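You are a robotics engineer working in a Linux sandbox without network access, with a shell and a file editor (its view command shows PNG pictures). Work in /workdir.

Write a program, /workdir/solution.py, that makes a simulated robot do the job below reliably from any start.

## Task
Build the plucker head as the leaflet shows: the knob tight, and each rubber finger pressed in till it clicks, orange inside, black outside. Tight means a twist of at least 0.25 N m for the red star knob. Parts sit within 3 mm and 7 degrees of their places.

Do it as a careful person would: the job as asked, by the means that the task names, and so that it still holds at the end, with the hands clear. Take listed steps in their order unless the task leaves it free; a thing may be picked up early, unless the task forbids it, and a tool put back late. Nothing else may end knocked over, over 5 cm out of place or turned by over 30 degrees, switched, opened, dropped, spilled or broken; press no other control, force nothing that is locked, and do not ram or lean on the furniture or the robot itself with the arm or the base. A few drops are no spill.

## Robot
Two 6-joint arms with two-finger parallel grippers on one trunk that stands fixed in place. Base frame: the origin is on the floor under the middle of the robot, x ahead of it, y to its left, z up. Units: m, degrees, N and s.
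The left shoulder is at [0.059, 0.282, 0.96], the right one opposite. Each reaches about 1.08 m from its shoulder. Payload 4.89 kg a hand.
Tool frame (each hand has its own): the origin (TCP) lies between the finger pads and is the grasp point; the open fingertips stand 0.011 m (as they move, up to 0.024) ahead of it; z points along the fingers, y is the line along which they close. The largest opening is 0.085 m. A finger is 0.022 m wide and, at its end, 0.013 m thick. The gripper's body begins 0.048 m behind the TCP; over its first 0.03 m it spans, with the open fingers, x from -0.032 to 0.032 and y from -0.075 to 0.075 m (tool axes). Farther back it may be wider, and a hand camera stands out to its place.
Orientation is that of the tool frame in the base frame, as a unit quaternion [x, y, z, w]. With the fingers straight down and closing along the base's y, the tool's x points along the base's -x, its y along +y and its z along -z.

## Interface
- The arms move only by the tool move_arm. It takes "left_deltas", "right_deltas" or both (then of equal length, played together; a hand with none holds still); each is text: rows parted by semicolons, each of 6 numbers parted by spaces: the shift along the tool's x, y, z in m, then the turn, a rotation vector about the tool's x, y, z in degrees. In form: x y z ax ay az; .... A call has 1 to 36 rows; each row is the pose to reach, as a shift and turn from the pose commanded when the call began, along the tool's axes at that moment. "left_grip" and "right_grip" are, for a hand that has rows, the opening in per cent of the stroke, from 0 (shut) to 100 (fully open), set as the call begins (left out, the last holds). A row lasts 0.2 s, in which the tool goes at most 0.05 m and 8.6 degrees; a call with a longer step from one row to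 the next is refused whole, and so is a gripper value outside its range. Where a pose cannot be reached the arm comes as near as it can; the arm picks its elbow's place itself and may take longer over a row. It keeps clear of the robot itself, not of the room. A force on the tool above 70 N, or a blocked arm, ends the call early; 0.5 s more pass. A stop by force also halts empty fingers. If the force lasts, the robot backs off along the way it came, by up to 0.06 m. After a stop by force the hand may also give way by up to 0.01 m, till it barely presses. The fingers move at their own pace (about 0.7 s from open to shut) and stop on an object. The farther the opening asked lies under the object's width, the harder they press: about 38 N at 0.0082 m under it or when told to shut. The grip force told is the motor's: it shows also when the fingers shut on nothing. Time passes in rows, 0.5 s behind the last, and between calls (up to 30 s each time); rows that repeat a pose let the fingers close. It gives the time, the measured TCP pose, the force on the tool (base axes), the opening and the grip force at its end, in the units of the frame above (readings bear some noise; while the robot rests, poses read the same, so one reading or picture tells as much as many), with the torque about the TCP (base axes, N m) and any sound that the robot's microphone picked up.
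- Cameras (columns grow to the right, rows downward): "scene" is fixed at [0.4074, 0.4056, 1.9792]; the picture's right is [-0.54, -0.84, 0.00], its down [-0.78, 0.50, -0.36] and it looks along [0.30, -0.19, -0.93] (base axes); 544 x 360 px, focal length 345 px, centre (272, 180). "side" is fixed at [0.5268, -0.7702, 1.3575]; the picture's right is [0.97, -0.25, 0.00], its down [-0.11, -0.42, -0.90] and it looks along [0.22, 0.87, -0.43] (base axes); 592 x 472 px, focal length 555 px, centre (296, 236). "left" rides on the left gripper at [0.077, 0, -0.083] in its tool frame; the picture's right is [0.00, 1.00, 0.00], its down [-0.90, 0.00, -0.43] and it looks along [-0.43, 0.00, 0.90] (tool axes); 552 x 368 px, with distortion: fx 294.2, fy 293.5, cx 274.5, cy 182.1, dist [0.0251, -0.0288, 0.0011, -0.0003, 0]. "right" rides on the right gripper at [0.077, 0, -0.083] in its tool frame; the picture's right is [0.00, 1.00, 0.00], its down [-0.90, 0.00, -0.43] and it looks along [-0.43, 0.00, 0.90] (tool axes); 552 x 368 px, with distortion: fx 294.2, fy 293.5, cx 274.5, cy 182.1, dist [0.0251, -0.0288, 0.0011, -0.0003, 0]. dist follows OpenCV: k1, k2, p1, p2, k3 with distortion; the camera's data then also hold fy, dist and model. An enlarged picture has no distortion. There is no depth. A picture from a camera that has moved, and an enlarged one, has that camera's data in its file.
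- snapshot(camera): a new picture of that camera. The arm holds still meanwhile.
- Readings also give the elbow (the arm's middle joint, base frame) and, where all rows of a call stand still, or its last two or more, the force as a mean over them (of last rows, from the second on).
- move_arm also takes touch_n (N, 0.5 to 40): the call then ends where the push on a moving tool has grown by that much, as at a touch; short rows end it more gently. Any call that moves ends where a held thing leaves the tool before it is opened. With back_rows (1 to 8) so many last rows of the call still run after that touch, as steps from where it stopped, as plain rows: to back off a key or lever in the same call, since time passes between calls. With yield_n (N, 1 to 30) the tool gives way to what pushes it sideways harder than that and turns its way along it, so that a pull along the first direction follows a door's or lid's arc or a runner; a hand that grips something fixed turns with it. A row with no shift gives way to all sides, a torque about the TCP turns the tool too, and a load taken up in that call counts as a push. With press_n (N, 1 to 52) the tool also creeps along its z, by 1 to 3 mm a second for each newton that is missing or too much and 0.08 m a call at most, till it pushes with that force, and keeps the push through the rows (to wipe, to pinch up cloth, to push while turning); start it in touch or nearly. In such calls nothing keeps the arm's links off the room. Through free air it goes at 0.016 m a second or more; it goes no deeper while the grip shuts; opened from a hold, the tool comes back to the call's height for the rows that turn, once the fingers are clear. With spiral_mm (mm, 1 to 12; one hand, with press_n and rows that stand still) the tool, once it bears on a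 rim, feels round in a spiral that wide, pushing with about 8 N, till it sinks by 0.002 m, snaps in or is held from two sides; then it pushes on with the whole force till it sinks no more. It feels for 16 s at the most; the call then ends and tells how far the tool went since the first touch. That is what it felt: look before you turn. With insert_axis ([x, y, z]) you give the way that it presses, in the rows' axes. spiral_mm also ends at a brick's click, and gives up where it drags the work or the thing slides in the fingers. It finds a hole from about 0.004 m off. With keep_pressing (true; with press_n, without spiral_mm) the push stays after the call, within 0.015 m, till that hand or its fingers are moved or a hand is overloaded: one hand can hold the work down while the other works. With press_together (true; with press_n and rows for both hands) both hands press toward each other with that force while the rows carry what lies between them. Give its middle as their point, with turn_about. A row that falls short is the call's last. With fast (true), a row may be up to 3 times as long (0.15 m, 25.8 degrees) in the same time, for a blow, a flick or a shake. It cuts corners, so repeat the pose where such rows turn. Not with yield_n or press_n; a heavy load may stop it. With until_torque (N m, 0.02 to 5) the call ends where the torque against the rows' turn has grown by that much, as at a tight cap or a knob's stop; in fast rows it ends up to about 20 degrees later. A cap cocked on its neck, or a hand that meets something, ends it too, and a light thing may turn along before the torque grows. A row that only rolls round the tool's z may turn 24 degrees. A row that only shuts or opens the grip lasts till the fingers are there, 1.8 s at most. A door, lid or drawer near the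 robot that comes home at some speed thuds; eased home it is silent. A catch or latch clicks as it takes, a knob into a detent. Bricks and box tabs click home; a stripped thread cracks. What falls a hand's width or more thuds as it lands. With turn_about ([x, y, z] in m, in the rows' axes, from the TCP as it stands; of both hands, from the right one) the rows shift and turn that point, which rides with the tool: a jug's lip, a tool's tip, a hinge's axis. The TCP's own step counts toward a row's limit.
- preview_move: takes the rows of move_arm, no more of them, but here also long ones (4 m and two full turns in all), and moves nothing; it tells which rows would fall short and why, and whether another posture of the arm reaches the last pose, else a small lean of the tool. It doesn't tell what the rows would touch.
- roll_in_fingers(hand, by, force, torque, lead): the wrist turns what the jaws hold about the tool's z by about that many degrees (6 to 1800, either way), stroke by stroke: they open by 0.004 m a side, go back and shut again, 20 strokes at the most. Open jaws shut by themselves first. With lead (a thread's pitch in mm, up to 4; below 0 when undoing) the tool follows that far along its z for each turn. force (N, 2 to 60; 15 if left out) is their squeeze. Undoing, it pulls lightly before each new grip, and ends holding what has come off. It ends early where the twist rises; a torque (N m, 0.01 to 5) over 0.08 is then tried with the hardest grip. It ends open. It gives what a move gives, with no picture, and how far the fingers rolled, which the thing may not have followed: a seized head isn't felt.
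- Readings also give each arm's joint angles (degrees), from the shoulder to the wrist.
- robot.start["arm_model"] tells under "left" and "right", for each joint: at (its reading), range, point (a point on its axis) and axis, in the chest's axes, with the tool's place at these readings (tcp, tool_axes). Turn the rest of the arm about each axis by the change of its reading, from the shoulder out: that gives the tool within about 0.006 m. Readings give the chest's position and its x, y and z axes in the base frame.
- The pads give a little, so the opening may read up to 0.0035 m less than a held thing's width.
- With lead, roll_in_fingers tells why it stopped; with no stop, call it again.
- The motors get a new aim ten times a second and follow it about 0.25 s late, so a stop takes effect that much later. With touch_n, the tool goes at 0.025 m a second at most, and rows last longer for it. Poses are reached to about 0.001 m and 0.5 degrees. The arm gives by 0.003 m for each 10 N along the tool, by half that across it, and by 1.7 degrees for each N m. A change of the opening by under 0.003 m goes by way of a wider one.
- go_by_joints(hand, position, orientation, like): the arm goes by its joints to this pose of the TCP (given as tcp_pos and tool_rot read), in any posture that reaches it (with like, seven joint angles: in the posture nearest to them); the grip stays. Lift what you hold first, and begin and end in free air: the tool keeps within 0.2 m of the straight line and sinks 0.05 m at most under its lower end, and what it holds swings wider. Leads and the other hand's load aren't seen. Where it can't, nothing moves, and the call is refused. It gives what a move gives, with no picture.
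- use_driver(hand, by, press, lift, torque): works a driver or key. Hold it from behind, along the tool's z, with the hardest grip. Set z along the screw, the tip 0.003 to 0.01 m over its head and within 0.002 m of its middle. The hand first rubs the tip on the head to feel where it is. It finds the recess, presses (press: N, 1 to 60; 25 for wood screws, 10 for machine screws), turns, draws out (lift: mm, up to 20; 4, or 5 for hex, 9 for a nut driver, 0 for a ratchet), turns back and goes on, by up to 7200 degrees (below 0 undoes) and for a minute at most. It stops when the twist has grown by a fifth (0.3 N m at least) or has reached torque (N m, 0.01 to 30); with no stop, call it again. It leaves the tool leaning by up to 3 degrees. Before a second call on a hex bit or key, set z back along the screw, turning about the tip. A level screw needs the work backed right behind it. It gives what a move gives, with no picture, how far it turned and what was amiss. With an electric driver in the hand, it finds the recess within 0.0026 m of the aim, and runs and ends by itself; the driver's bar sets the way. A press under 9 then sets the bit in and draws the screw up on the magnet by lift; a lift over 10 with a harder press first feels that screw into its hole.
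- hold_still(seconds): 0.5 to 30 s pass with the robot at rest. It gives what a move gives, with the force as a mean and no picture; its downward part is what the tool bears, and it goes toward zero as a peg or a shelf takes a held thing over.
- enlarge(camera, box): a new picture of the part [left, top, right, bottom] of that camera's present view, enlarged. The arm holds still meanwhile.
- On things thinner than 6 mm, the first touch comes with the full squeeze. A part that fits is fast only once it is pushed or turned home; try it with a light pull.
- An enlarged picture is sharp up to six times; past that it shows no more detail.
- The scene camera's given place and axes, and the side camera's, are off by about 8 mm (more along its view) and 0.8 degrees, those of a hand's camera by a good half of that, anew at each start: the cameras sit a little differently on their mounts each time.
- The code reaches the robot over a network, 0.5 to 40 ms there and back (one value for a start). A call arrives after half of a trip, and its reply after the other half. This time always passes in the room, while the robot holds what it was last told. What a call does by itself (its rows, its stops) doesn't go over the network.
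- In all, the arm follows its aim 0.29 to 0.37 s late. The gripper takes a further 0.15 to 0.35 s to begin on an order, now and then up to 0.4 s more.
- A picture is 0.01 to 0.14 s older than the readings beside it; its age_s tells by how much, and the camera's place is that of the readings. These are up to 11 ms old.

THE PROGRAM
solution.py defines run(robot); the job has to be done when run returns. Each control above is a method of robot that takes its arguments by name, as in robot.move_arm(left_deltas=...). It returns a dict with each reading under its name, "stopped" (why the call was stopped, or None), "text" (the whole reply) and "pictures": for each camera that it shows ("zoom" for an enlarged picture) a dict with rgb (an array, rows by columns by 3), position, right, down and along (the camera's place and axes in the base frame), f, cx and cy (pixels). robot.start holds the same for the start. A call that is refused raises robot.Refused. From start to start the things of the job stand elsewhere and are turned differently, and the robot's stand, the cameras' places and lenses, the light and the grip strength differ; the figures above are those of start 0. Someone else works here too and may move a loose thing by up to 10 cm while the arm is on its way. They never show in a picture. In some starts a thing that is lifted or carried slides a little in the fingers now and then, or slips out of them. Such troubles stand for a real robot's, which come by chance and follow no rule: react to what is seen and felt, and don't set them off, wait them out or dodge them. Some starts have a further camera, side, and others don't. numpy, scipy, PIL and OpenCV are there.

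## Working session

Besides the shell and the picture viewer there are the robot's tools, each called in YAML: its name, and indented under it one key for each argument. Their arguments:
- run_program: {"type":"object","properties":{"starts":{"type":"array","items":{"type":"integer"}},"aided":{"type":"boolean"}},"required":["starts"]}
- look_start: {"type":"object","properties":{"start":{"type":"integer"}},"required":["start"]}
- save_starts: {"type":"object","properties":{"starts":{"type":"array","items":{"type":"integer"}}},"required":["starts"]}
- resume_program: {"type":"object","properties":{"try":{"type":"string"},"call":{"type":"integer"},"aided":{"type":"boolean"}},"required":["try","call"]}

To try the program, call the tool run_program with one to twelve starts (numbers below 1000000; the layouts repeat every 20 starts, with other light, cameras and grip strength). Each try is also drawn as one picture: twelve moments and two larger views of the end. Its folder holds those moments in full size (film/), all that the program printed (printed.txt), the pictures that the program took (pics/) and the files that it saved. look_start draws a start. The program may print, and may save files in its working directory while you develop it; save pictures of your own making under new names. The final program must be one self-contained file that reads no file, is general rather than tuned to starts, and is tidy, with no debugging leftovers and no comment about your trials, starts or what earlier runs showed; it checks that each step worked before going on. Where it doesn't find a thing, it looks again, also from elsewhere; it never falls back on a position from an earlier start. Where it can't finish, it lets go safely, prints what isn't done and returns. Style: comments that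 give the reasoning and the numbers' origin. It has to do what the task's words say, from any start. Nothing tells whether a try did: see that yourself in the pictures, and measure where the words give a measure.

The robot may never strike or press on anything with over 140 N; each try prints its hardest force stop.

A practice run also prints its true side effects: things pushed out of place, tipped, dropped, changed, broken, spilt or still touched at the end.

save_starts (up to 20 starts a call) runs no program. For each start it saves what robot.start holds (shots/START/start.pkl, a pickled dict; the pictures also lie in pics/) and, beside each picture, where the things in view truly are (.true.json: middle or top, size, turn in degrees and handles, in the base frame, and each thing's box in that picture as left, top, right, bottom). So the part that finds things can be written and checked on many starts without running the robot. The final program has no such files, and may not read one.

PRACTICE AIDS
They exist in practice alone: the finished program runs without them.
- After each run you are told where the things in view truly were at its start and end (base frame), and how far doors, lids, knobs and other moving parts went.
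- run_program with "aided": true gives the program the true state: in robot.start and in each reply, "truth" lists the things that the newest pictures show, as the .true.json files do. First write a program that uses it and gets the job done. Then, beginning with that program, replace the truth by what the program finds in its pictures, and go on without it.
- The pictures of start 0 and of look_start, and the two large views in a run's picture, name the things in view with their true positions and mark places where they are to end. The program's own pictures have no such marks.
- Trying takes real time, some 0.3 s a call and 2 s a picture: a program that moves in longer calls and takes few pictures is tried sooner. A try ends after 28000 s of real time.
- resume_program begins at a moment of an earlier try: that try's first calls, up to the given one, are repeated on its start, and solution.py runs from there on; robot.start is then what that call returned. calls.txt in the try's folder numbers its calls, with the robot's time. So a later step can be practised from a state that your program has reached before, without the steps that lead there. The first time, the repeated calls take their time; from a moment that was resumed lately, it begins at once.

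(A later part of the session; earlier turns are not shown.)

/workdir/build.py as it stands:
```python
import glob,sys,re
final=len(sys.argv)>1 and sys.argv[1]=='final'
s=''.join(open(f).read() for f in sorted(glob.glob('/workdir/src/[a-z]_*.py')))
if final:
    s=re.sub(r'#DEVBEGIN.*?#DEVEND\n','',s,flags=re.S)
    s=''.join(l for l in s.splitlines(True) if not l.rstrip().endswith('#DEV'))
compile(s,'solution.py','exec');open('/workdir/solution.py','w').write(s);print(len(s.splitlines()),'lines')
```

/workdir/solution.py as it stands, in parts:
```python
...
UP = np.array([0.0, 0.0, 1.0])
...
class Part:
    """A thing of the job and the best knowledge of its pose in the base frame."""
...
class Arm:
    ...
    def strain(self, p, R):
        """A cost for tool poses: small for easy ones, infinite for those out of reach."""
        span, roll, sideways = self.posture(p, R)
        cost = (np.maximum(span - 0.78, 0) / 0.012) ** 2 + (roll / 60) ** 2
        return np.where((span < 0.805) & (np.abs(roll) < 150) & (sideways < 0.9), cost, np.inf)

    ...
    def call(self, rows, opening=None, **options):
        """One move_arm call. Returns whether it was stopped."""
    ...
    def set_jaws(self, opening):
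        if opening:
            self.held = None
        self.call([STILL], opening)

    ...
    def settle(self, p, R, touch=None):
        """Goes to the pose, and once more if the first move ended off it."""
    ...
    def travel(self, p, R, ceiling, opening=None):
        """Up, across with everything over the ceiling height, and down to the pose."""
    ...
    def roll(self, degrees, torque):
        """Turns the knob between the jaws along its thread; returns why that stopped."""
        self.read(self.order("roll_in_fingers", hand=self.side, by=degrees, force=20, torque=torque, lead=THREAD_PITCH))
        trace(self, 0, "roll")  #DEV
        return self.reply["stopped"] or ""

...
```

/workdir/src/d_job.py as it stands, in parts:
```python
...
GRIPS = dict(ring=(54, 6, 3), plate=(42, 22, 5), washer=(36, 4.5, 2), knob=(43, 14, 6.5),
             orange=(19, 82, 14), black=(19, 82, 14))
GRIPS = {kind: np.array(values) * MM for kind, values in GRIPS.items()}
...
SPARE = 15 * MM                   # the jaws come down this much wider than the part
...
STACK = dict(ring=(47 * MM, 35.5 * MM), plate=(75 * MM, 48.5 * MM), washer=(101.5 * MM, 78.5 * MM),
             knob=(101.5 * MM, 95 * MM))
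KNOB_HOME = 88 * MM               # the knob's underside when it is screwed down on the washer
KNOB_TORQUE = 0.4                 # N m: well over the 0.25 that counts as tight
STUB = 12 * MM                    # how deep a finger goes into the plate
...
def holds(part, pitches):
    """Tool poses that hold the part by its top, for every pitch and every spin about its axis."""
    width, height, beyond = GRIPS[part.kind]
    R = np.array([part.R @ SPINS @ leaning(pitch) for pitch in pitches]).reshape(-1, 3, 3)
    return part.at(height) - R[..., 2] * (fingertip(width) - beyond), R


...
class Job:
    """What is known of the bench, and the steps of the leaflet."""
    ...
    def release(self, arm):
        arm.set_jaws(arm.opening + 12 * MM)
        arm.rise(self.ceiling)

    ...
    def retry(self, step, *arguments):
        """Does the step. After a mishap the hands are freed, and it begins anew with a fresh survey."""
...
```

```bash
cd /workdir; cat src/c_arm.py
```

```text
# ---------------------------------------------------------------------------------------------
# Arms
# ---------------------------------------------------------------------------------------------
STROKE = 85 * MM
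STILL = np.zeros(6)
PLATE_WEIGHT = 3.6                # N; the other parts weigh less than the force readings' noise
GIVE = 0.3 * MM                   # of the arm, per newton along the tool
LINK = 55 * MM                    # radius that encloses the wrist's links and the forearm
THREAD_PITCH = 1.25               # mm, of the hub's M8 stud


class Mishap(Exception):
    """A step did not work out; it is begun again after a new look."""


def leaning(pitch):
    """Tool axes with the fingers down, then pitched towards +x, away from the hand's camera."""
    return turn([0, -np.radians(pitch), 0]) @ np.diag([-1.0, 1.0, -1.0])


def balls_of(part):
    """The part as balls (x, y, z, radius), for keeping the hands clear of it."""
    def ring(radius, z, size):
        points = circle(radius * MM, z * MM, max(1, int(6 * radius / size)))[:, :3]
        return np.c_[points, np.full(len(points), size * MM)]

    if part.kind in FINGERS:
        balls = [ring(0, z, max(finger_radius(z * MM) / MM, 8)) for z in np.linspace(7, 89, 14)]
    elif part.kind == "hub":
        base = rectangle(0.0, (73 * MM, 73 * MM), 7 * MM)[:, :3]
        balls = [np.c_[base, np.full(len(base), 7.5 * MM)], ring(30, 24, 13)]
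        balls += [ring(0, z, 12) for z in range(40, 95, 10)]
    elif part.kind == "rack":           # the rim of its tray, and its own top
        rim = rectangle(0.0, (104 * MM, 131 * MM), 5 * MM)[::2, :3]
        top = np.array(list(itertools.product(np.linspace(-78, 78, 12), np.linspace(-106, 106, 16), [9], [9])))
        balls = [np.c_[rim, np.full(len(rim), 6 * MM)], top * MM]
    elif part.kind == "plate":
        balls = [ring(89, 7, 8), ring(68, 2, 13), ring(45, 2, 13), ring(12, 21, 10)]
    else:
        size = HEIGHT[part.kind] / MM / 2
        balls = [ring(RADIUS[part.kind] / MM - size, size, size)]
    balls = np.vstack(balls)
    return np.c_[part.p + balls[:, :3] @ part.R.T, balls[:, 3]]


def lowest(part):
    return (balls_of(part) @ [0, 0, 1, -1]).min()


def gaps(points, balls):
    """The gap from each point to the nearest of the balls."""
    distances = spatial.distance.cdist(points.reshape(-1, 3), balls[:, :3]) - balls[:, 3]
    return distances.min(1, initial=1).reshape(points.shape[:-1])


def hang(R, boxes):
    """How far the boxes' lowest corner lies under the TCP, for tool axes R."""
    return -(R[..., 2, :] @ boxes[:, CORNERS, range(3)].reshape(-1, 3).T).min(-1)


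def sag(part):
    """Extra room under a carried part: a finger can slide 30 mm before it leaves the pads."""
    return 20 * MM if part.kind in FINGERS else 0


def between(start, end, step, degrees):
    """Evenly spaced poses after start, up to end."""
    (p0, R0), (p1, R1) = start, end
    vector = Rotation.from_matrix(R0.T @ R1).as_rotvec()
    count = int(max(np.linalg.norm(p1 - p0) / step, np.degrees(np.linalg.norm(vector)) / degrees)) + 1
    return [(p0 + (p1 - p0) * k / count, R0 @ turn(vector * k / count)) for k in range(1, count + 1)]


class Arm:
    """One arm with its hand and camera. held is the part in the jaws, in the tool frame."""

    def __init__(self, robot, side):
        self.robot, self.side = robot, side
        self.sign = 1 if side == "left" else -1
        self.base = np.array(robot.start["chest position"]) + [0.06, 0.42 * self.sign, 0]
        self.held, self.taken_at = None, None
        self.read(robot.start)
        self.camera = robot.start["pictures"][side]
        self.eye = (np.array(self.camera["position"]) - self.p) @ self.R
        self.sight = self.R.T @ np.array([self.camera[key] for key in ("right", "down", "along")]).T
        self.camera_error, self.calibrated = np.zeros(6), False

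    def read(self, reply):
        self.reply = reply
        self.p = np.array(reply[self.side + "_tcp_pos"], float)
        self.R = Rotation.from_quat(reply[self.side + "_tool_rot"]).as_matrix()
        self.opening = reply[self.side + "_opening"]
        self.force = np.array(reply.get(self.side + "_mean force", reply[self.side + "_wrist_force"]), float)

    def wrist(self, p, R):
        """For tool poses: the middle wrist joint, the direction of the link from there to the last
        one, and the level directions along and across the arm's plane.

        From the arm model: the last wrist joint is 0.242 behind the TCP and 0.1 from the middle
        one, and the arm's plane passes 0.134 beside the base axis."""
        last = p - 0.242 * R[..., 2]
        x, y = last[..., 0] - self.base[0], last[..., 1] - self.base[1]
        heading = np.degrees(np.arctan2(y, x) + self.sign * np.arcsin(np.minimum(0.134 / np.hypot(x, y), 1)))
        link = unit(np.cross(R[..., 2], bearings(heading + 90)))
        return last - 0.1 * link, link, bearings(heading), bearings(heading + 90)

    def posture(self, p, R):
        """For tool poses: the span from shoulder to wrist (0.817 when stretched), the wrist's roll,
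        and the sine of the tool's angle out of the arm's plane (the wrist is singular at 1)."""
        joint, link, ahead, across = self.wrist(p, R)
        span = np.hypot(((joint - self.base) * ahead).sum(-1), joint[..., 2] - self.base[2])
        roll = np.arctan2((np.cross(R[..., 0], link) * R[..., 2]).sum(-1), -(link * R[..., 0]).sum(-1))
        return span, np.degrees(roll), np.abs((R[..., 2] * across).sum(-1))

    def links(self, p, R):
        """For tool poses: points on the wrist and on the forearm, which ends 0.127 beside it.
        They come low when the hand leans away from the robot."""
        joint, link, ahead, across = self.wrist(p, R)
        end = joint + 0.127 * self.sign * across
        return np.stack([joint + 0.05 * link, joint, (joint + end) / 2, end, end - 0.06 * ahead], -2)

    def balls(self, p, R, opening):
        """Hand and wrist at that tool pose as balls, for keeping the other arm clear of them."""
        boxes, lattice = hand_boxes(opening), np.indices((3, 3, 3)).reshape(3, -1).T / 2
        hand = p + (boxes[:, :1] + lattice * np.diff(boxes, axis=1)).reshape(-1, 3) @ R.T
        return np.vstack([np.c_[points, np.full(len(points), radius)]
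                          for points, radius in ((hand, 0), (self.links(p, R), LINK))])

    def clearance(self, p, R, opening, balls):
        """For tool poses: the least gap from hand or wrist to the balls."""
        gap = gaps(self.links(p, R), balls).min(1) - LINK
        balls = balls[np.linalg.norm(balls[:, :3] - p.mean(0), axis=1) < 0.3]
        local = (balls[:, :3] - p[:, None]) @ R
        for low, high in hand_boxes(opening):
            outside = np.maximum(np.maximum(low - local, local - high), 0)
            gap = np.minimum(gap, (np.linalg.norm(outside, axis=-1) - balls[:, 3]).min(1, initial=1))
        return gap

    def strain(self, p, R):
        """A cost for tool poses: small for easy ones, infinite for those out of reach."""
        span, roll, sideways = self.posture(p, R)
        cost = (np.maximum(span - 0.78, 0) / 0.012) ** 2 + (roll / 60) ** 2
        return np.where((span < 0.805) & (np.abs(roll) < 150) & (sideways < 0.9), cost, np.inf)

    def heading(self, p):
        return np.degrees(np.arctan2(p[1] - self.base[1], p[0] - self.base[0]))

    def load(self):
        """The held part in the base frame."""
        return Part(self.held.kind, self.p + self.R @ self.held.p, self.R @ self.held.R)

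    def take(self, part):
        self.held = Part(part.kind, (part.p - self.p) @ self.R, self.R.T @ part.R)

    def hang(self, p, R):
        """How far hand or wrist, or what the hand holds, reaches or may slide under the TCP."""
        depth = np.maximum(hang(R, hand_boxes(0)), p[..., 2] - self.links(p, R)[..., 2].min(-1) + LINK)
        if self.held is not None:
            balls = balls_of(self.held)
            depth = np.maximum(depth, (balls[:, 3] - R[..., 2, :] @ balls[:, :3].T).max(-1) + sag(self.held))
        return depth

    def order(self, control, **arguments):
        """Uses one of the robot's controls; a refusal is a mishap."""
        try:
            return getattr(self.robot, control)(**arguments)
        except self.robot.Refused as refusal:
            raise Mishap(f"{control} was refused: {refusal}") from refusal

    def call(self, rows, opening=None, **options):
        """One move_arm call. Returns whether it was stopped."""
        options[self.side + "_deltas"] = "; ".join(" ".join(f"{value:.5f}" for value in row) for row in rows)
        if opening is not None:
            options[self.side + "_grip"] = float(np.clip(100 * opening / STROKE, 0, 100))
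        self.read(self.order("move_arm", **options))
        trace(self, len(rows), {k: v for k, v in options.items() if "deltas" not in k})  #DEV
        self.check_load()
        return bool(self.reply["stopped"])

    def check_load(self):
        if self.held is not None and (self.opening < 8 * MM or "left the" in str(self.reply["stopped"])):
            kind, self.held = self.held.kind, None
            raise Mishap(f"the {kind} part left the {self.side} hand")

    def set_jaws(self, opening):
        if opening:
            self.held = None
        self.call([STILL], opening)

    def move(self, *poses, opening=None, step=None, touch=None):
        """Straight lines through the poses. With touch (N), returns whether a touch ended the move."""
        step, path = step or (8 if touch else 45) * MM, []
        for pose in poses:
            path += between(path[-1] if path else (self.p, self.R), pose, step, 8.2)
        path.append(path[-1])           # a still row, so that the next picture is taken at rest
        options = dict(touch_n=touch) if touch else {}
        for first in range(0, len(path), 36):
            # Rows count from the commanded pose, which the reading matches to 1 mm and 0.5 degrees.
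            # A later call therefore begins by repeating the last pose, to take up that difference.
            rows = [np.r_[(p - self.p) @ self.R, Rotation.from_matrix(self.R.T @ R).as_rotvec(degrees=True)]
                    for p, R in path[first:first + 36]]
            if np.linalg.norm(rows[0][:3]) > 49 * MM or np.linalg.norm(rows[0][3:]) > 8.5:
                return self.move(*path[first:], opening=opening, step=step, touch=touch)
            if self.call(rows, opening, **options):
                if touch:
                    return True
                raise Mishap(f"the {self.side} arm was stopped: {self.reply['stopped']}")
        return False

    def rise(self, ceiling):
        """Straight up, till hand and load are over the ceiling height."""
        height = ceiling + self.hang(self.p, self.R)
        if self.p[2] < height - 1 * MM:
            self.move((np.r_[self.p[:2], height], self.R))

    def is_at(self, p, R, distance, degrees):
        return np.linalg.norm(self.p - p) < distance \
            and Rotation.from_matrix(self.R.T @ R).magnitude() < np.radians(degrees)

    def settle(self, p, R, touch=None):
        """Goes to the pose, and once more if the first move ended off it."""
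        for _ in range(2):
            if self.move((p, R), touch=touch):
                raise Mishap(f"the {self.side} hand met something on its way")
            if self.is_at(p, R, 0.9 * MM, 0.5):
                return
        if not self.is_at(p, R, 4 * MM, 3):
            raise Mishap(f"the {self.side} arm does not reach its aim")

    def travel(self, p, R, ceiling, opening=None):
        """Up, across with everything over the ceiling height, and down to the pose."""
        self.rise(ceiling)              # the jaws keep their width till they are clear
        stops = [(self.p, self.R), (p, R)]
        if abs(self.posture(p, R)[1] - self.posture(self.p, self.R)[1]) > 120:      # turn by way of zero roll
            middle = (self.p + p) / 2
            stops.insert(1, (middle, about_z(self.heading(middle)) @ leaning(20)))

        def raised(pose):
            return pose[0] + UP * max(0, ceiling + self.hang(*pose) - pose[0][2]), pose[1]

        stops = [raised(pose) for pose in stops]
        path = [pose for leg in zip(stops, stops[1:]) for pose in between(*leg, 42 * MM, 8)]
        self.move(*map(raised, path), opening=opening)
        if not self.is_at(p, R, 5 * MM, 3):
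            self.move((p, R))
        if not self.is_at(p, R, 10 * MM, 5):
            raise Mishap(f"the {self.side} arm falls short of its aim")

    def look(self, target=None, radius=None):
        """A picture of a ball round the target, or of all that the camera sees."""
        height, width = self.camera["rgb"].shape[:2]
        half, middle = np.array([width, height]) / 2, np.array([width, height]) / 2
        if target is not None:
            seen = ((target - self.p) @ self.R - self.eye) @ self.sight
            half = half * np.clip(radius / seen[2] * self.camera["f"] / half[1], 1 / 6, 1)
            middle = np.clip(seen[:2] / seen[2] * self.camera["f"] + [self.camera["cx"], self.camera["cy"]],
                             half, 2 * middle - half)
        box = [int(round(value)) for value in np.r_[middle - half, middle + half]]
        picture = self.order("enlarge", camera=self.side, box=box)["pictures"]["zoom"]
        view = View(picture, self.p, self.R, self.opening, self.camera_error)
        keep(view, self, picture)  #DEV
        return view

    def look_from(self, target, radius, distance, slant, bearing, ceiling):
        """Looks at the target with about that slant from the vertical and that bearing from the arm's
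        own heading; flatter, straighter or from farther off as far as reach and ceiling demand."""
        own_slant = angle_between(self.sight[:, 2], UP)
        choices = []
        for flatter in range(0, 75 - slant, 5):
            for straighter in (0, 0.25, 0.5, 0.75, 1):
                R = about_z(self.heading(target) + bearing * (1 - straighter)) @ leaning(slant + flatter - own_slant)
                farther = np.arange(0, 0.35, 0.02)
                p = target - (self.sight[:, 2] * (distance + farther[:, None]) + self.eye) @ R.T
                good = np.isfinite(self.strain(p, R)) & (self.posture(p, R)[0] < 0.795) \
                    & (p[:, 2] - self.hang(p, R) > ceiling)
                if good.any():
                    k = good.argmax()
                    choices.append((flatter / 10 + straighter * abs(bearing) / 20 + farther[k] / 0.05, p[k], R))
        if not choices:
            raise Mishap(f"the {self.side} camera cannot be brought to bear")
        _, p, R = min(choices, key=lambda choice: choice[0])
        self.travel(p, R, ceiling, None if self.held else STROKE)
        return self.look(target, radius) if radius else self.look()

    def measure_load(self, fingers=()):
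        """Finds where the held part now sits in the jaws, with those other fingers in the background."""
        part = self.load()
        view = self.look(part.middle, RADIUS.get(part.kind, 55 * MM) + 15 * MM)
        for finger in fingers:
            if finger.kind == part.kind:        # no edge shows against its own colour
                hide(finger, [view])
        # The pads fix it along their closing line. It may have swung or slid between them; the
        # farther that is, the more clearly it has to explain the picture better.
        searches = [(0, 3 * MM, (2, 0.7, 2, 1.5, 4, 4))]
        for drop in (0, 8, 16, 24, 32, -8, -16) if part.kind in FINGERS else (0,):
            searches.append((drop * MM, 7 * MM, (6, 1, 8, 2, 12, 12)))
        best = max(agreement(part, [view]), 0.4)
        note("in hand", part.kind, "as is", round(agreement(part, [view]), 2), "opening", self.opening * 1e3)  #DEV
        for drop, span, slack in searches:
            if best > 0.8:
                break
            guess = Part(part.kind, part.p - drop * UP, part.R)
            share = fit(guess, [view], span, slack, frame=self.R)
            merit = share - 0.03 - 0.003 * np.linalg.norm(guess.p - part.p) / MM \
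                - 0.01 * angle_between(guess.axis, part.axis)
            if merit > best:
                note("     taken", drop * 1e3, round(share, 2), (guess.p - part.p) * 1e3, np.degrees(Rotation.from_matrix(guess.R @ part.R.T).as_rotvec() @ self.R))  #DEV
                best = merit
                self.take(guess)
        show(view, [self.load()])  #DEV

    def feel_in(self, newtons, millimetres):
        """Presses the held part straight down, feeling for its seat in a spiral."""
        self.call([STILL] * 3, press_n=newtons, spiral_mm=millimetres, insert_axis=(-UP @ self.R).round(4).tolist())

    def bears_more(self):
        """Whether more than the held part hangs on the hand."""
        return -self.force[2] > PLATE_WEIGHT * (self.held.kind == "plate") + 2.2

    def press(self, newtons):
        """Presses down, and goes on doing so till this hand is moved."""
        self.call([STILL] * 12, press_n=newtons, keep_pressing=True, insert_axis=(-UP @ self.R).round(4).tolist())

    def pull(self, newtons, seconds):
        """Strains the arm upwards by as much as gives that force on a fixed thing, and waits."""
        self.move((self.p + (newtons + self.force[2]) * GIVE * UP, self.R))
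        self.read(self.order("hold_still", seconds=seconds))
        trace(self, 0, "pull")  #DEV
        self.check_load()

    def resists_pull(self):
        """Whether the held part is fast. The joints' friction takes up about half of the first strain."""
        self.pull(10, 0.5)
        return -self.force[2] > 3.5

    def roll(self, degrees, torque):
        """Turns the knob between the jaws along its thread; returns why that stopped."""
        self.read(self.order("roll_in_fingers", hand=self.side, by=degrees, force=20, torque=torque, lead=THREAD_PITCH))
        trace(self, 0, "roll")  #DEV
        return self.reply["stopped"] or ""

    def heard(self, *sounds):
        return any(line.startswith("heard") and sound in line
                   for line in self.reply["text"].splitlines() for sound in sounds)
```

```bash
cd /workdir; ls runs | tail -8; grep -n -i "roll" runs/040_start10/log.txt | cut -c1-420; cat runs/040_start10/printed.txt | cut -c1-900; cat src/z_dev.py
```

```text
038_start3
038_start6
038_start9
039_start12
040_start1
040_start10
040_start17
040_start5
197: 285.9    . l n=0 roll p=[703.6 -10.4 961.8] F=[ 0.1 -0.1  0.1] T=[0.01, -0.01, 0.02] o=61.9  ['fingers rolled: 1050.0', 'strokes: 7']
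198: 352.6    . l n=0 roll p=[704.3  -9.9 959. ] F=[-0.1 -0.   0. ] T=[0.02, -0.02, 0.02] o=61.9  ['fingers rolled: 900.0', 'strokes: 6']
199: 390.1    . l n=0 roll p=[704.3  -9.9 959. ] F=[0.  0.1 0. ] T=[0.02, 0.0, 0.01] o=62.7 the twist at the wrist rose to the torque asked for ['fingers rolled: 230.0', 'strokes: 4', 'stopped: the twist at the wrist rose to the torque asked for']
opening 0.0418 grip 32.8 undo [(0.5, -0.27), (1.0, 0.0), (1.5, -0.17), (2.0, -0.05), (2.5, -0.27), (3.0, -0.06), (3.5, -0.26), (4.0, -0.25), (4.5, -0.24), (5.0, -0.1), (5.5, -0.06), (6.0, -0.18), (8.0, -0.21), (10.0, -0.08), (12.0, -0.15), (14.0, -0.13), (16.0, -0.09), (18.0, -0.12), (20.0, -0.12), (22.0, -0.06), (24.0, -0.11), (26.0, -0.05), (28.0, -0.02), (30.0, -0.07), (32.0, 0.01), (34.0, -0.05)]
The plucker head is built.
#DEVBEGIN
import pickle as _pickle, time as _time
from PIL import Image as _Image
DEV = dict(n=0, t=0.0, pics=[])
np.set_printoptions(precision=2, suppress=True, linewidth=200)
Part.__repr__ = lambda s: "%s %s tilt %.1f yaw %.1f" % (s.kind, np.round(s.p * 1e3, 1), s.tilt, np.degrees(np.arctan2(s.R[1, 0], s.R[0, 0]) if s.tilt < 20 else np.arctan2(s.axis[1], s.axis[0])))
def note(*a):
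    open("log.txt", "a").write("%6.1f " % DEV["t"] + " ".join(("%.2f" % x) if isinstance(x, float) else str(x) for x in a) + "\n")
def trace(arm, n, options):
    r = arm.reply; DEV["t"] = r["time_s"]; DEV["n"] += 1
    extra = [l for l in r["text"].split("\n") if l and not l.startswith(("left_", "right_", "time_s", "chest ")) and "joints allow" not in l]
    open("log.txt", "a").write("%6.1f    . %s n=%d %s p=%s F=%s T=%s o=%.1f %s %s\n" % (r["time_s"], arm.side[0], n, options or "", np.round(arm.p * 1e3, 1), np.round(arm.force, 1), r[arm.side + "_torque"], arm.opening * 1e3, r["stopped"] or "", extra or ""))
def keep(view, arm, picture):
    view.index = len(DEV["pics"])
    DEV["pics"].append((arm.side, {k: v for k, v in picture.items() if k != "rgb"}, arm.p, arm.R, arm.opening, arm.camera_error.copy(), arm.held and (arm.held.kind, arm.held.p.copy(), arm.held.R.copy()), DEV["t"]))
def show(v, parts):
    im = (255 * (v.rgb / 255) ** 0.75 * (0.7 + 0.3 * v.clear[..., None])).astype(np.uint8).copy()
    for p in parts:
        P, N, d = v.edges(p, 0.0016)
        for u, x in zip(v.project(P), d):
            cv2.circle(im, tuple(np.rint(u * 16).astype(int)), 16, (0, 255, 0) if abs(x) < 0.0008 else (255, 0, 255), -1, cv2.LINE_AA, 4)
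    _Image.fromarray(im).save("v%03d_%04d.jpg" % (v.index, DEV["t"]), quality=85)
def finish():
    _pickle.dump(DEV["pics"], open("views.pkl", "wb"))
#DEVEND
```

```bash
cd /workdir; cat src/a_shapes.py
```

```text
"""Builds the plucker head in the leaflet's order: seal ring, plate, washer, knob, four orange
fingers in the inner holes, eight black fingers in the outer holes.

All measuring is done with the hand cameras, by fitting the outlines of the parts' known shapes to
edges in pictures from several sides. The plate's holes also serve as the calibration target.
Lengths are in m, angles in degrees unless they are rotation vectors.
"""
import copy
import itertools

import cv2
import numpy as np
from scipy import ndimage, optimize, signal, spatial
from scipy.spatial.transform import Rotation

MM = 0.001
UP = np.array([0.0, 0.0, 1.0])
TABLE = 0.84                      # height of the bench top

# ---------------------------------------------------------------------------------------------
# Shapes, measured in calibrated close-up pictures. A part's origin is the middle of its
# underside and its z is its axis.
# ---------------------------------------------------------------------------------------------
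FINGERS = ("orange", "black")
HEIGHT = dict(hub=101.5 * MM, ring=12 * MM, plate=14 * MM, washer=9 * MM, knob=21 * MM,
              orange=97 * MM, black=97 * MM, rack=18 * MM)
RADIUS = dict(ring=27 * MM, plate=97 * MM, washer=18 * MM, knob=22 * MM)
LABEL = np.array([0, -63.8, 15.2]) * MM       # middle of the black label on the hub's base
HOLES = {                         # radius of the hole circle, bearings from the square hole's side
    "orange": (45.8 * MM, np.arange(4) * 90.0),
    "black": (76.7 * MM, np.arange(8) * 45.0 + 22.5)}
# A finger's profile as (height, radius): stub, collar, shank, the ribs' crests, tip.
PROFILE = np.array([(0, 0), (0.01, 6), (2, 7.8), (11.99, 7.8), (12, 13.2), (16, 13.2), (19, 11.2), (38, 10.7),
                    (43, 10.9), (90.6, 8.1), (94.5, 7), (96.99, 4.7), (97, 0)]) * MM
PROFILE_RIMS = np.array([1, 2, 4, 9, 10, 11])       # corners that can show against the background
PROFILE_SIDES = np.r_[4, 8, 13, 15, 21:38:4, 43:91:5.95] * MM


def unit(v):
    return v / np.maximum(np.linalg.norm(v, axis=-1, keepdims=True), 1e-12)


def turn(vector):
    return Rotation.from_rotvec(vector).as_matrix()


def about_z(degrees):
    return turn(UP * np.radians(degrees))


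def angle_between(a, b):
    return np.degrees(np.arccos(np.clip(a @ b, -1, 1)))


def swing(a, b):
    """The shortest rotation that takes direction a to direction b."""
    return turn(unit(np.cross(a, b)) * np.radians(angle_between(a, b)))


def bearings(degrees):
    a = np.radians(degrees)
    return np.stack([np.cos(a), np.sin(a), 0 * a], -1)


def circle(radius, z, count, middle=0.0, sign=1, lobes=0.0):
    """Points and in-plane normals of a level circle, with six lobes of that relative height."""
    a = np.arange(count) * 360.0 / count
    wave = np.radians(6 * a)[:, None]
    size = 1 + lobes * np.cos(wave)
    normals = unit(bearings(a) * size + bearings(a + 90) * 6 * lobes * np.sin(wave))
    return np.hstack([middle + radius * size * bearings(a) + z * UP, sign * normals])


def rectangle(middle, half, z, sign=1):
    """Points, 6 mm apart, and in-plane normals of a level rectangle."""
    rows = []
    for k in range(4):
        out, along = bearings(90.0 * k), bearings(90.0 * k + 90)
        length = half[1 - k % 2] - 4 * MM
        for s in np.linspace(-length, length, int(length / (3 * MM)) + 2):
            rows.append(np.r_[middle + out * half[k % 2] + along * s + z * UP, sign * out])
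    return np.array(rows)


def hole_middles(colour):
    radius, angles = HOLES[colour]
    return radius * bearings(angles)


# Edges of the top faces. Normals point to the side where the part's own tone (View.tone) is lower.
EDGES = dict(
    ring=np.vstack([circle(26.8 * MM, 11.6 * MM, 48), circle(15.45 * MM, 11.6 * MM, 32, sign=-1)]),
    washer=np.vstack([circle(17.9 * MM, 8.1 * MM, 48), circle(4.45 * MM, 8.1 * MM, 12, sign=-1)]),
    knob=np.vstack([circle(18.65 * MM, 20.9 * MM, 60, lobes=0.114),
                    circle(3.85 * MM, 20.9 * MM, 12, sign=-1, lobes=0.114)]),
    plate=np.vstack([circle(8.24 * MM, 14 * MM, 16, middle, -1)
                     for colour in FINGERS for middle in hole_middles(colour)]),
    hub=np.vstack([rectangle(LABEL, (44.6 * MM, 8.75 * MM), 0, -1),
                   rectangle(0.0, (79 * MM, 79 * MM), 13.9 * MM),        # base
                   circle(37.4 * MM, 34.6 * MM, 32)]),                   # dome
    rack=np.vstack([rectangle(0.0, (86.5 * MM, 114.5 * MM), 18 * MM)]
                   + [circle(8.8 * MM, 18 * MM, 16, np.array([x, y, 0]) * MM, -1)
                      for x in (-61.7, 0, 61.7) for y in (-90, -30, 30, 90)]))
REPEATS = dict(ring=1, washer=1, knob=60, plate=90, hub=360, rack=180)      # turn after which it looks the same


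class Part:
    """A thing of the job and the best knowledge of its pose in the base frame."""

    def __init__(self, kind, p, R=np.eye(3)):
        self.kind, self.p, self.R = kind, np.array(p, float), np.array(R)
        self.share = 0.0                # of its outline that was seen when it was found

    def copy(self):
        return Part(self.kind, self.p, self.R)

    @property
    def axis(self):
        return self.R[:, 2]

    @property
    def tilt(self):
        return angle_between(self.axis, UP)

    @property
    def middle(self):
        return self.at(HEIGHT[self.kind] / 2)

    def at(self, height):
        return self.p + np.multiply.outer(height, self.axis)

    def outline(self, eye):
        """Edge points as seen from the eye, each with its normal across the line of sight."""
        eye = (eye - self.p) @ self.R
        edges = finger_silhouette(eye) if self.kind in FINGERS else EDGES[self.kind]
        points, normals = edges[:, :3].copy(), edges[:, 3:6]
        if self.kind in ("ring", "washer"):     # where their low outer wall shows, its lower edge stands out
            wall = (((eye - points) * normals).sum(1) > 0) & ((points * normals).sum(1) > 0)
            points[wall, 2] = HEIGHT[self.kind] - points[wall, 2]
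        tangents = edges[:, 6:] if self.kind in FINGERS else np.cross(UP, normals)
        across = unit(np.cross(tangents, eye - points))
        across *= np.sign((across * normals).sum(1))[:, None]
        return self.p + points @ self.R.T, across @ self.R.T


def finger_radius(height):
    return np.interp(height, *PROFILE.T)


def finger_silhouette(eye):
    """Points, normals and tangents of a finger's silhouette, all in its own frame."""
    facing = np.degrees(np.arctan2(eye[1], eye[0]))
    heights = np.repeat(PROFILE_SIDES, 2)[:, None]
    radii = finger_radius(heights)
    graze = np.degrees(np.arccos(np.minimum(radii[:, 0] / np.hypot(*eye[:2]), 1)))
    out = bearings(facing + graze * np.resize([1, -1], len(graze)))
    sides = np.hstack([radii * out + heights * UP, out, 0 * out + UP])

    rims = np.repeat(PROFILE_RIMS, 20)
    out = bearings(facing + 18.0 * np.arange(len(rims)))
    points = PROFILE[rims, 1:] * out + PROFILE[rims, :1] * UP
    faces = unit(np.diff(PROFILE, axis=0))
    below, above = (faces[k, :1] * out - faces[k, 1:] * UP for k in (rims - 1, rims))
    # A rim is part of the silhouette where just one of its two faces is turned to the eye ...
    shown = ((eye - points) * below).sum(1) * ((eye - points) * above).sum(1) < 0
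    rows = np.vstack([sides, np.hstack([points, below + above, np.cross(UP, out)])[shown]])
    # ... and where the line of sight meets no other part of the finger.
    sight = rows[:, None, :3] + unit(eye - rows[:, :3])[:, None] * np.arange(-60, 61, 3)[:, None] * MM
    return rows[(np.hypot(sight[..., 0], sight[..., 1]) > finger_radius(sight[..., 2]) - 0.3 * MM).all(1)]


def fingertip(opening):
    """How far the jaws' tips stand ahead of the TCP: they swing on links 57 mm long."""
    swung = np.sqrt(57.15 ** 2 - (opening / MM / 2 - 5) ** 2) - 43.1
    return (11 + swung * 13 / 14) * MM


def hand_boxes(opening):
    """The hand as boxes [low corner, high corner] in the tool frame; the first six are the jaws."""
    w, tip = opening / MM / 2, fingertip(opening) / MM
    boxes = []
    for x, y0, y1, z0, z1 in ((11, w, w + 13, tip - 37, tip),            # pad
                              (19, w + 1, w + 31, tip - 58, tip - 35),   # knuckle
                              (19, w + 15, 75, -90, -30)):               # outer link
        boxes += [[(-x, y0, z0), (x, y1, z1)], [(-x, -y1, z0), (x, -y0, z1)]]
    boxes += [[(-32, -45, -100), (32, 45, -48)], [(-38, -38, -200), (38, 38, -90)],    # body
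              [(-55, -25, -115), (-30, 25, -80)], [(30, -15, -112), (96, 15, -80)],    # plug, camera
              [(-58, -58, -320), (58, 58, -185)]]                                      # wrist
    return np.array(boxes) * MM
```

```bash
cd /workdir; cat src/b_vision.py
```

```text
# ---------------------------------------------------------------------------------------------
# Pictures
# ---------------------------------------------------------------------------------------------
# Middle and half width of each colour's hue; brass and orange overlap and are told apart by shape.
HUES = dict(ring=(215, 20), knob=(0, 14), washer=(44, 18), orange=(34, 14), tray=(140, 30))
# Where a finger may stand: on the bench or on top of the rack; on the mounted plate or loose in its hole.
FLOORS = TABLE + np.array([(2, 18), (62, 51)]) * MM
CORNERS = np.array([(i, j, k) for i in (0, 1) for j in (0, 1) for k in (0, 1)])


def ramp(values, low, high):
    return np.clip((values - low) / (high - low), 0, 1).astype(np.float32)


def blur(image, sigma):
    return cv2.GaussianBlur(image, (0, 0), sigma)


class View:
    """An undistorted picture from a hand camera.

    error is that camera's mounting error (shift and rotation vector in the tool frame). All views
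    of a camera share the array, so a calibration also corrects the pictures taken before it."""

    def __init__(self, picture, tcp, tool, opening, error):
        self.rgb = picture["rgb"].astype(np.float32)
        self.tool, self.error = tool, error
        self.told_eye = np.array(picture["position"], float)
        self.told_axes = Rotation.from_matrix(
            np.array([picture["right"], picture["down"], picture["along"]]).T).as_matrix()
        self.f = picture["f"]
        self.centre = np.array([picture["cx"], picture["cy"]]) - 0.5    # pixel middles are whole numbers
        self.images = {}
        self.clear = np.ones(self.rgb.shape[:2], np.float32)            # 0 where the jaws hide the scene
        margin = np.array([[-2 * MM], [2 * MM]])
        for box in hand_boxes(opening)[:6]:
            self.blank(self.clear, tcp + (box + margin)[CORNERS, range(3)] @ tool.T)

    def copy(self):
        """The same view with a clear sight of its own."""
        twin = copy.copy(self)
        twin.clear = self.clear.copy()
        return twin

    @property
    def eye(self):
        return self.told_eye + self.tool @ self.error[:3]

    def to_camera(self, points):
        return (points - self.eye) @ turn(self.tool @ self.error[3:]) @ self.told_axes

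    def project(self, points):
        seen = self.to_camera(points)
        return seen[..., :2] / np.maximum(seen[..., 2:], 10 * MM) * self.f + self.centre

    def sample(self, image, points):
        """The image's values at a 2-D array of points; 0 outside the picture."""
        pixels = np.clip(self.project(points), -9, 9999).astype(np.float32)
        return cv2.remap(image, pixels, None, cv2.INTER_LINEAR)

    def blank(self, image, points):
        cv2.fillConvexPoly(image, cv2.convexHull(np.rint(self.project(points)).astype(np.int32)), 0)

    def flatten(self, image, grid, z):
        """The image as it falls on the level plane z, with the grid's cells as pixels."""
        origin, dx, dy = self.to_camera(np.array([grid.point(i, j, z) for i, j in ((0, 0), (1, 0), (0, 1))]))
        lens = np.array([[self.f, 0, self.centre[0]], [0, self.f, self.centre[1]], [0, 0, 1]])
        warp = lens @ np.array([dy - origin, dx - origin, origin]).T
        return cv2.warpPerspective(image, warp, grid.shape[::-1], flags=cv2.INTER_LINEAR | cv2.WARP_INVERSE_MAP)

    def tone(self, kind):
        """An image in which that kind of part is brighter than what lies round it."""
        if kind not in self.images:
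            r, g, b = cv2.split(self.rgb)
            if kind in ("black", "hub"):      # logarithmic, so that edges count alike in shade and glare
                self.images[kind] = np.log((r + g + b) / 3 + 10) * (-80 if kind == "black" else 80)
            elif kind in ("ring", "washer"):  # relative to the brightness, so that a shaded wall counts as the part
                self.images[kind] = (b - (r + g) / 2 if kind == "ring" else r - b) * 100 / ((r + g + b) / 3 + 25)
            elif kind == "orange":            # low on the green tray and on the red knob alike
                self.images[kind] = np.minimum(r - b, 1.7 * (g - b))
            else:
                self.images[kind] = r - (g + b) / 2 if kind == "knob" else (r + b) / 2
        return self.images[kind]

    def likeness(self, kind):
        """From 0 to 1: how well each pixel has that kind of part's colour."""
        if ("like", kind) not in self.images:
            hue, saturation, value = cv2.split(cv2.cvtColor(blur(self.rgb, 0.7) / 255, cv2.COLOR_RGB2HSV))
            if kind == "black":
                # Black rubber has 0.2 to 0.6 of the brightness of the steel round it. A closing wider
                # than a finger at the height of the bench gives that background.
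                width = int(50 * MM * self.f / (self.eye[2] - TABLE)) | 1
                background = cv2.morphologyEx(value, cv2.MORPH_CLOSE, np.ones((width, width), np.uint8))
                background = np.minimum(background, 1.2 * np.median(value[self.clear > 0]))
                like = ramp(value / (background + 1e-3), 0.8, 0.6) * ramp(saturation, 0.55, 0.4)
            else:
                middle, half = HUES[kind]
                like = ramp(np.abs((hue - middle + 180) % 360 - 180), half, half - 5) * ramp(saturation, 0.3, 0.45)
            self.images["like", kind] = like
        return self.images["like", kind]

    def edges(self, part, span):
        """For the part's outline points in clear sight: the points, their normals, and how far
        along each the nearest strong edge lies (NaN if none within the span)."""
        points, normals = part.outline(self.eye)
        if len(points):
            shown = self.sample(self.clear, points[:, None])[:, 0] > 0.99
            points, normals = points[shown], normals[shown]
        if not len(points):
            return points, normals, np.zeros(0)
        pixel = np.linalg.norm(part.middle - self.eye) / self.f
        span = max(span, 2 * pixel)
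        sigma = max(1.0, span / pixel / 8)
        reach = int(span / pixel + 3 * sigma) + 1
        steps = np.arange(-reach, reach + 1)
        lines = points[:, None] + normals[:, None] * (steps * pixel)[:, None]
        profile = self.sample(self.tone(part.kind), lines)
        # Scaled so that a sharp step gives its own height, in grey levels.
        fall = -2.5 * sigma * ndimage.gaussian_filter1d(profile, sigma, axis=1, order=1, mode="nearest")
        usable = ndimage.minimum_filter1d(self.sample(self.clear, lines), int(4 * sigma) | 1, axis=1) > 0.99
        peak = usable & (fall > 5) & (fall == ndimage.maximum_filter1d(fall, 3, axis=1))
        merit = peak * fall * np.clip(1.2 - (steps * pixel / span) ** 2, 0, 1)
        rows, best = np.arange(len(points)), np.clip(merit.argmax(1), 1, len(steps) - 2)
        before, top, after = (fall[rows, best + k] for k in (-1, 0, 1))
        offsets = steps[best] + 0.5 * (before - after) / np.minimum(before - 2 * top + after, -1e-6)
        return points, normals, np.where(merit[rows, best] > 0, offsets * pixel, np.nan)


def fit(part, views, first_span, slack, frame=np.eye(3), error=None):
    """Moves the part till its outline lies on the edges in the views; returns the share that does.

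    slack tells how far the pose may be off, along (mm) and about (degrees) the frame's axes. If the
    views' camera error is given, it is fitted too."""
    slack = np.r_[np.array(slack[:3]) * MM, np.radians(slack[3:])]
    if error is not None:
        slack = np.r_[slack, [6 * MM] * 3, [np.radians(0.5)] * 3]       # the mounts' stated tolerance
    moved = np.zeros(len(slack))
    for span in np.r_[first_span, np.geomspace(first_span, 1 * MM, 6), 1 * MM]:
        slopes, offsets = [], []
        pivot = part.middle
        for view in views:
            points, normals, found = view.edges(part, span)
            columns = [normals @ frame, np.cross(points - pivot, normals) @ frame]
            if error is not None:
                columns += [-normals @ view.tool, -np.cross(points - view.eye, normals) @ view.tool]
            slopes.append(np.hstack(columns)[np.isfinite(found)])
            offsets.append(found[np.isfinite(found)])
        slopes, offsets = np.vstack(slopes), np.concatenate(offsets)
        step = np.zeros(len(slack))
        for scale in span * np.array([1, 0.5, 0.3, 0.25]):              # reweighting drops stray edges
            weights = 1 / (scale ** 2 + (offsets - slopes @ step) ** 2) / 4     # neighbours share their errors
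            step = np.linalg.solve(slopes.T * weights @ slopes + np.diag(slack ** -2),
                                   slopes.T * weights @ offsets - moved * slack ** -2)
        moved += step
        spin = turn(frame @ step[3:6])
        part.p, part.R = pivot + frame @ step[:3] + spin @ (part.p - pivot), spin @ part.R
        if error is not None:
            error += step[6:]
    return agreement(part, views)


def agreement(part, views):
    """The share of the part's outline that lies within 0.8 mm, or else one pixel, of an edge."""
    hits = []
    for view in views:
        near = max(0.8 * MM, np.linalg.norm(part.middle - view.eye) / view.f)
        hits.extend(np.abs(view.edges(part, 2 * near)[2]) < near)
    return np.sum(hits) / (len(hits) + 5)


class Grid:
    """Square cells over the part of the bench that the arms reach."""
    cell = 2.5 * MM
    corner = np.array([0.52, -0.75])
    shape = (224, 640)

    def point(self, i, j, z):
        return np.r_[self.corner + self.cell * np.array([i, j]), z]


GRID = Grid()


def candidates(kind, views, floor, count=4):
    """The likeliest poses of a flat part whose underside is at the height floor, best first.

    Edge directions, as complex numbers on the plane of the part's top face, are averaged over the
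    views and correlated with its outline at every turn."""
    edges = EDGES[kind]
    edges = edges[np.abs(edges[:, 2] - edges[0, 2]) < 2 * MM]
    z = floor + edges[0, 2]
    field, seen = 0, 0
    for view in views:
        image = 100 * view.likeness(kind) if kind in HUES else view.tone(kind)
        pixels_per_cell = GRID.cell * view.f / (view.eye[2] - z)
        flat = blur(view.flatten(blur(image, pixels_per_cell / 3), GRID, z), 0.7)
        clear = cv2.erode(view.flatten(view.clear, GRID, z), np.ones((5, 5)))
        down_x, down_y = np.gradient(-flat)
        field = field + clear * (down_x + 1j * down_y) / np.hypot(np.hypot(down_x, down_y), 4)
        seen = seen + clear
    field = field / (seen + 0.5)
    half = int(np.linalg.norm(edges[:, :2], axis=1).max() / GRID.cell) + 1
    scores = []
    yaws = np.arange(0, REPEATS[kind], 10 if kind == "knob" else 3)
    for yaw in yaws:
        points, normals = edges[:, :3] @ about_z(yaw).T, edges[:, 3:] @ about_z(yaw).T
        kernel = np.zeros((2 * half + 1,) * 2, np.complex64)
        np.add.at(kernel, tuple(half - np.rint(points[:, :2].T / GRID.cell).astype(int)),
                  normals[:, 0] - 1j * normals[:, 1])
        scores.append(signal.fftconvolve(field, kernel, "same").real.astype(np.float32) / len(edges))
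    best, best_yaw = np.max(scores, 0), yaws[np.argmax(scores, 0)]
    peaks = np.argwhere((best == ndimage.maximum_filter(best, 15)) & (best > 0.2))
    peaks = sorted(peaks, key=lambda cell: -best[tuple(cell)])[:count]
    return [Part(kind, GRID.point(i, j, floor), about_z(best_yaw[i, j])) for i, j in peaks]


def hide(part, views):
    """Takes a finger, or the hub's black label, out of the views' clear sight."""
    if part.kind == "hub":
        points = LABEL + rectangle(0.0, (50 * MM, 12 * MM), 0)[:, :3]
    else:
        points = np.vstack([circle(radius * MM, z * MM, 10)[:, :3] for radius, z in ((9.5, -1.5), (15, 14), (9.5, 98.5))])
    points = part.p + points @ part.R.T
    for view in views:
        if view.to_camera(points)[:, 2].min() > 0.02:
            view.blank(view.clear, points)


def support(finger, views):
    """From 0 to 1: how well the views that see the finger's axis show its colour there."""
    line = finger.at(np.linspace(18, 88, 12) * MM)[None]
    clear = np.array([view.sample(view.clear, line) for view in views])
    like = np.array([view.sample(view.likeness(finger.kind), line) for view in views])
    return np.mean((clear * like).sum(0) / (clear.sum(0) + 0.5))


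def finger_guesses(colour, views, slanting):
    """Rough poses of fingers, as lists of alternatives: upright ones, then slanting ones if asked for.

    A voxel counts as solid to the degree that every view which sees it shows the colour there."""
    heights = TABLE + np.arange(6, 160, 6) * MM
    images = [np.dstack([view.clear * view.likeness(colour), view.clear]) for view in views]
    sums = np.array([sum(view.flatten(image, GRID, z) for view, image in zip(views, images)) for z in heights])
    solid = (sums[..., 0] / (sums[..., 1] + 0.7)) ** 2
    for floors in FLOORS:
        column = blur(solid[np.abs(heights - floors[0] - 53 * MM) < 35 * MM].mean(0), 1.5)
        cells = np.argwhere((column == ndimage.maximum_filter(column, 7)) & (column > 0.4))
        for i, j in sorted(cells, key=lambda cell: -column[tuple(cell)]):
            yield [Part(colour, GRID.point(i, j, floor)) for floor in floors]
    if not slanting:
        return
    smooth = ndimage.gaussian_filter(solid, (0.5, 1.5, 1.5))
    seeds = np.argwhere((smooth == ndimage.maximum_filter(smooth, (3, 9, 9))) & (smooth > 0.4))
    slopes = np.radians(np.arange(-50, 51, 10))[:, None, None]
    directions = (np.cos(slopes) * bearings(np.arange(0, 180, 6.0)) + np.sin(slopes) * UP).reshape(-1, 3)
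    steps = np.arange(-20, 21) * 4 * MM
    scale = np.array([GRID.cell, GRID.cell, heights[1] - heights[0]])
    for k, i, j in sorted(seeds, key=lambda seed: -smooth[tuple(seed)])[:60]:
        # The best 80 mm stretch of any line through the seed, and that of the nearly level lines.
        lines = np.array([i, j, k]) + directions[:, None] * steps[:, None] / scale
        values = ndimage.map_coordinates(smooth, np.moveaxis(lines[..., [2, 0, 1]], -1, 0), order=1)
        means = ndimage.uniform_filter1d(values, 21, axis=1, mode="constant")
        for best in {means.argmax(), (means * (np.abs(directions[:, 2:]) < 0.2)).argmax()}:
            line, step = np.unravel_index(best, means.shape)
            if means[line, step] > 0.35:
                middle = GRID.point(i, j, heights[k]) + directions[line] * steps[step]
                yield [Part(colour, middle - way * back * MM, swing(UP, way))       # either end may be the foot
                       for back in (48, 40, 56) for way in (directions[line], -directions[line])]


def find_fingers(views, known):
    """The fingers in the views, in any pose, other than the known parts; best first.

    Each finger that is found is hidden, so that it neither vouches for a phantom nor counts against
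    a finger behind it. Clear fits are taken at once, doubtful ones last and best first."""
    views = [view.copy() for view in views]
    for part in known:
        hide(part, views)
    found = []

    def accept(finger):
        if support(finger, views) > 0.55:
            found.append(finger)
            hide(finger, views)

    for slanting in (False, True):
        doubtful = []
        for colour in FINGERS:
            for guesses in finger_guesses(colour, views, slanting):
                if support(guesses[0], views) < 0.5:
                    continue
                slack = (4, 4, 4, 1, 1, 1) if guesses[0].tilt < 1 else (8, 8, 8, 12, 12, 12)
                near = [view for view in views if view.sample(view.clear, guesses[0].at(PROFILE_SIDES)[None]).any()]
                shares = [fit(guess, near, 6 * MM, slack) for guess in guesses[:2]]
                if max(shares) > 0.3:
                    shares += [fit(guess, near, 6 * MM, slack) for guess in guesses[2:]]
                finger = guesses[np.argmax(shares)]
                finger.share = fit(finger, near, 4 * MM, slack) if max(shares) > 0.4 else 0
                note("   guess", colour, finger.middle * 1e3, round(finger.tilt), np.round(shares, 2), finger.share, support(finger, views))  #DEV
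                if finger.share > 0.75:
                    accept(finger)
                elif finger.share > 0.45:
                    doubtful.append(finger)
    for finger in sorted(doubtful, key=lambda finger: -finger.share):
        accept(finger)
    return sorted(found, key=lambda finger: -finger.share)
```

```bash
cd /workdir; sed -i 's/^KNOB_TORQUE = 0.4  /KNOB_TORQUE = 0.55 /' src/d_job.py; grep -n KNOB_TORQUE src/d_job.py
cat > exp/torque.py <<'E'

# ---- practice only: how much twist undoes the tightened knob, and how much the thread bears ----
def _build(self):
    for kind in STACK:
        self.retry(self.mount, kind)
    knob, arm = self.parts["knob"], self.left
    print("knob", knob)
    p, R = holds(Part("knob", knob.p), [0])
    best = arm.strain(p, R).argmin()
    arm.travel(p[best] + 0.02 * UP, R[best], self.ceiling, GRIPS["knob"][0] + SPARE)
    arm.settle(p[best], R[best])
    arm.set_jaws(0)
    out, total = [], 0
    for step in [0.7] * 10 + [2] * 6:
        arm.call([np.r_[0, 0, 0, 0, 0, -step]])
        r = self.robot.hold_still(seconds=0.6)
        total += step
        out.append(r["left_torque"][2])
    print("opening", arm.opening, "grip", r["left_grip_force"], "undo", out)
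    for t in (0.7, 0.9, 1.2):
        why = arm.roll(120, t)
        print(t, why, [l for l in arm.reply["text"].splitlines() if l.startswith(("heard", "fingers", "strokes"))])
    self.release(arm)
Job.build = _build
E
python3 build.py && cat exp/torque.py >> solution.py; rm -rf runs/040_*/pics runs/040_*/film; df -h /workdir | tail -1
```

```text
15:KNOB_TORQUE = 0.55                # N m: well over the 0.25 that counts as tight
585:        tight = any("torque asked for" in arm.roll(1800, KNOB_TORQUE) for _ in range(6))
1668 lines
/dev/vda        252G  2.1G   80G   3% /
```

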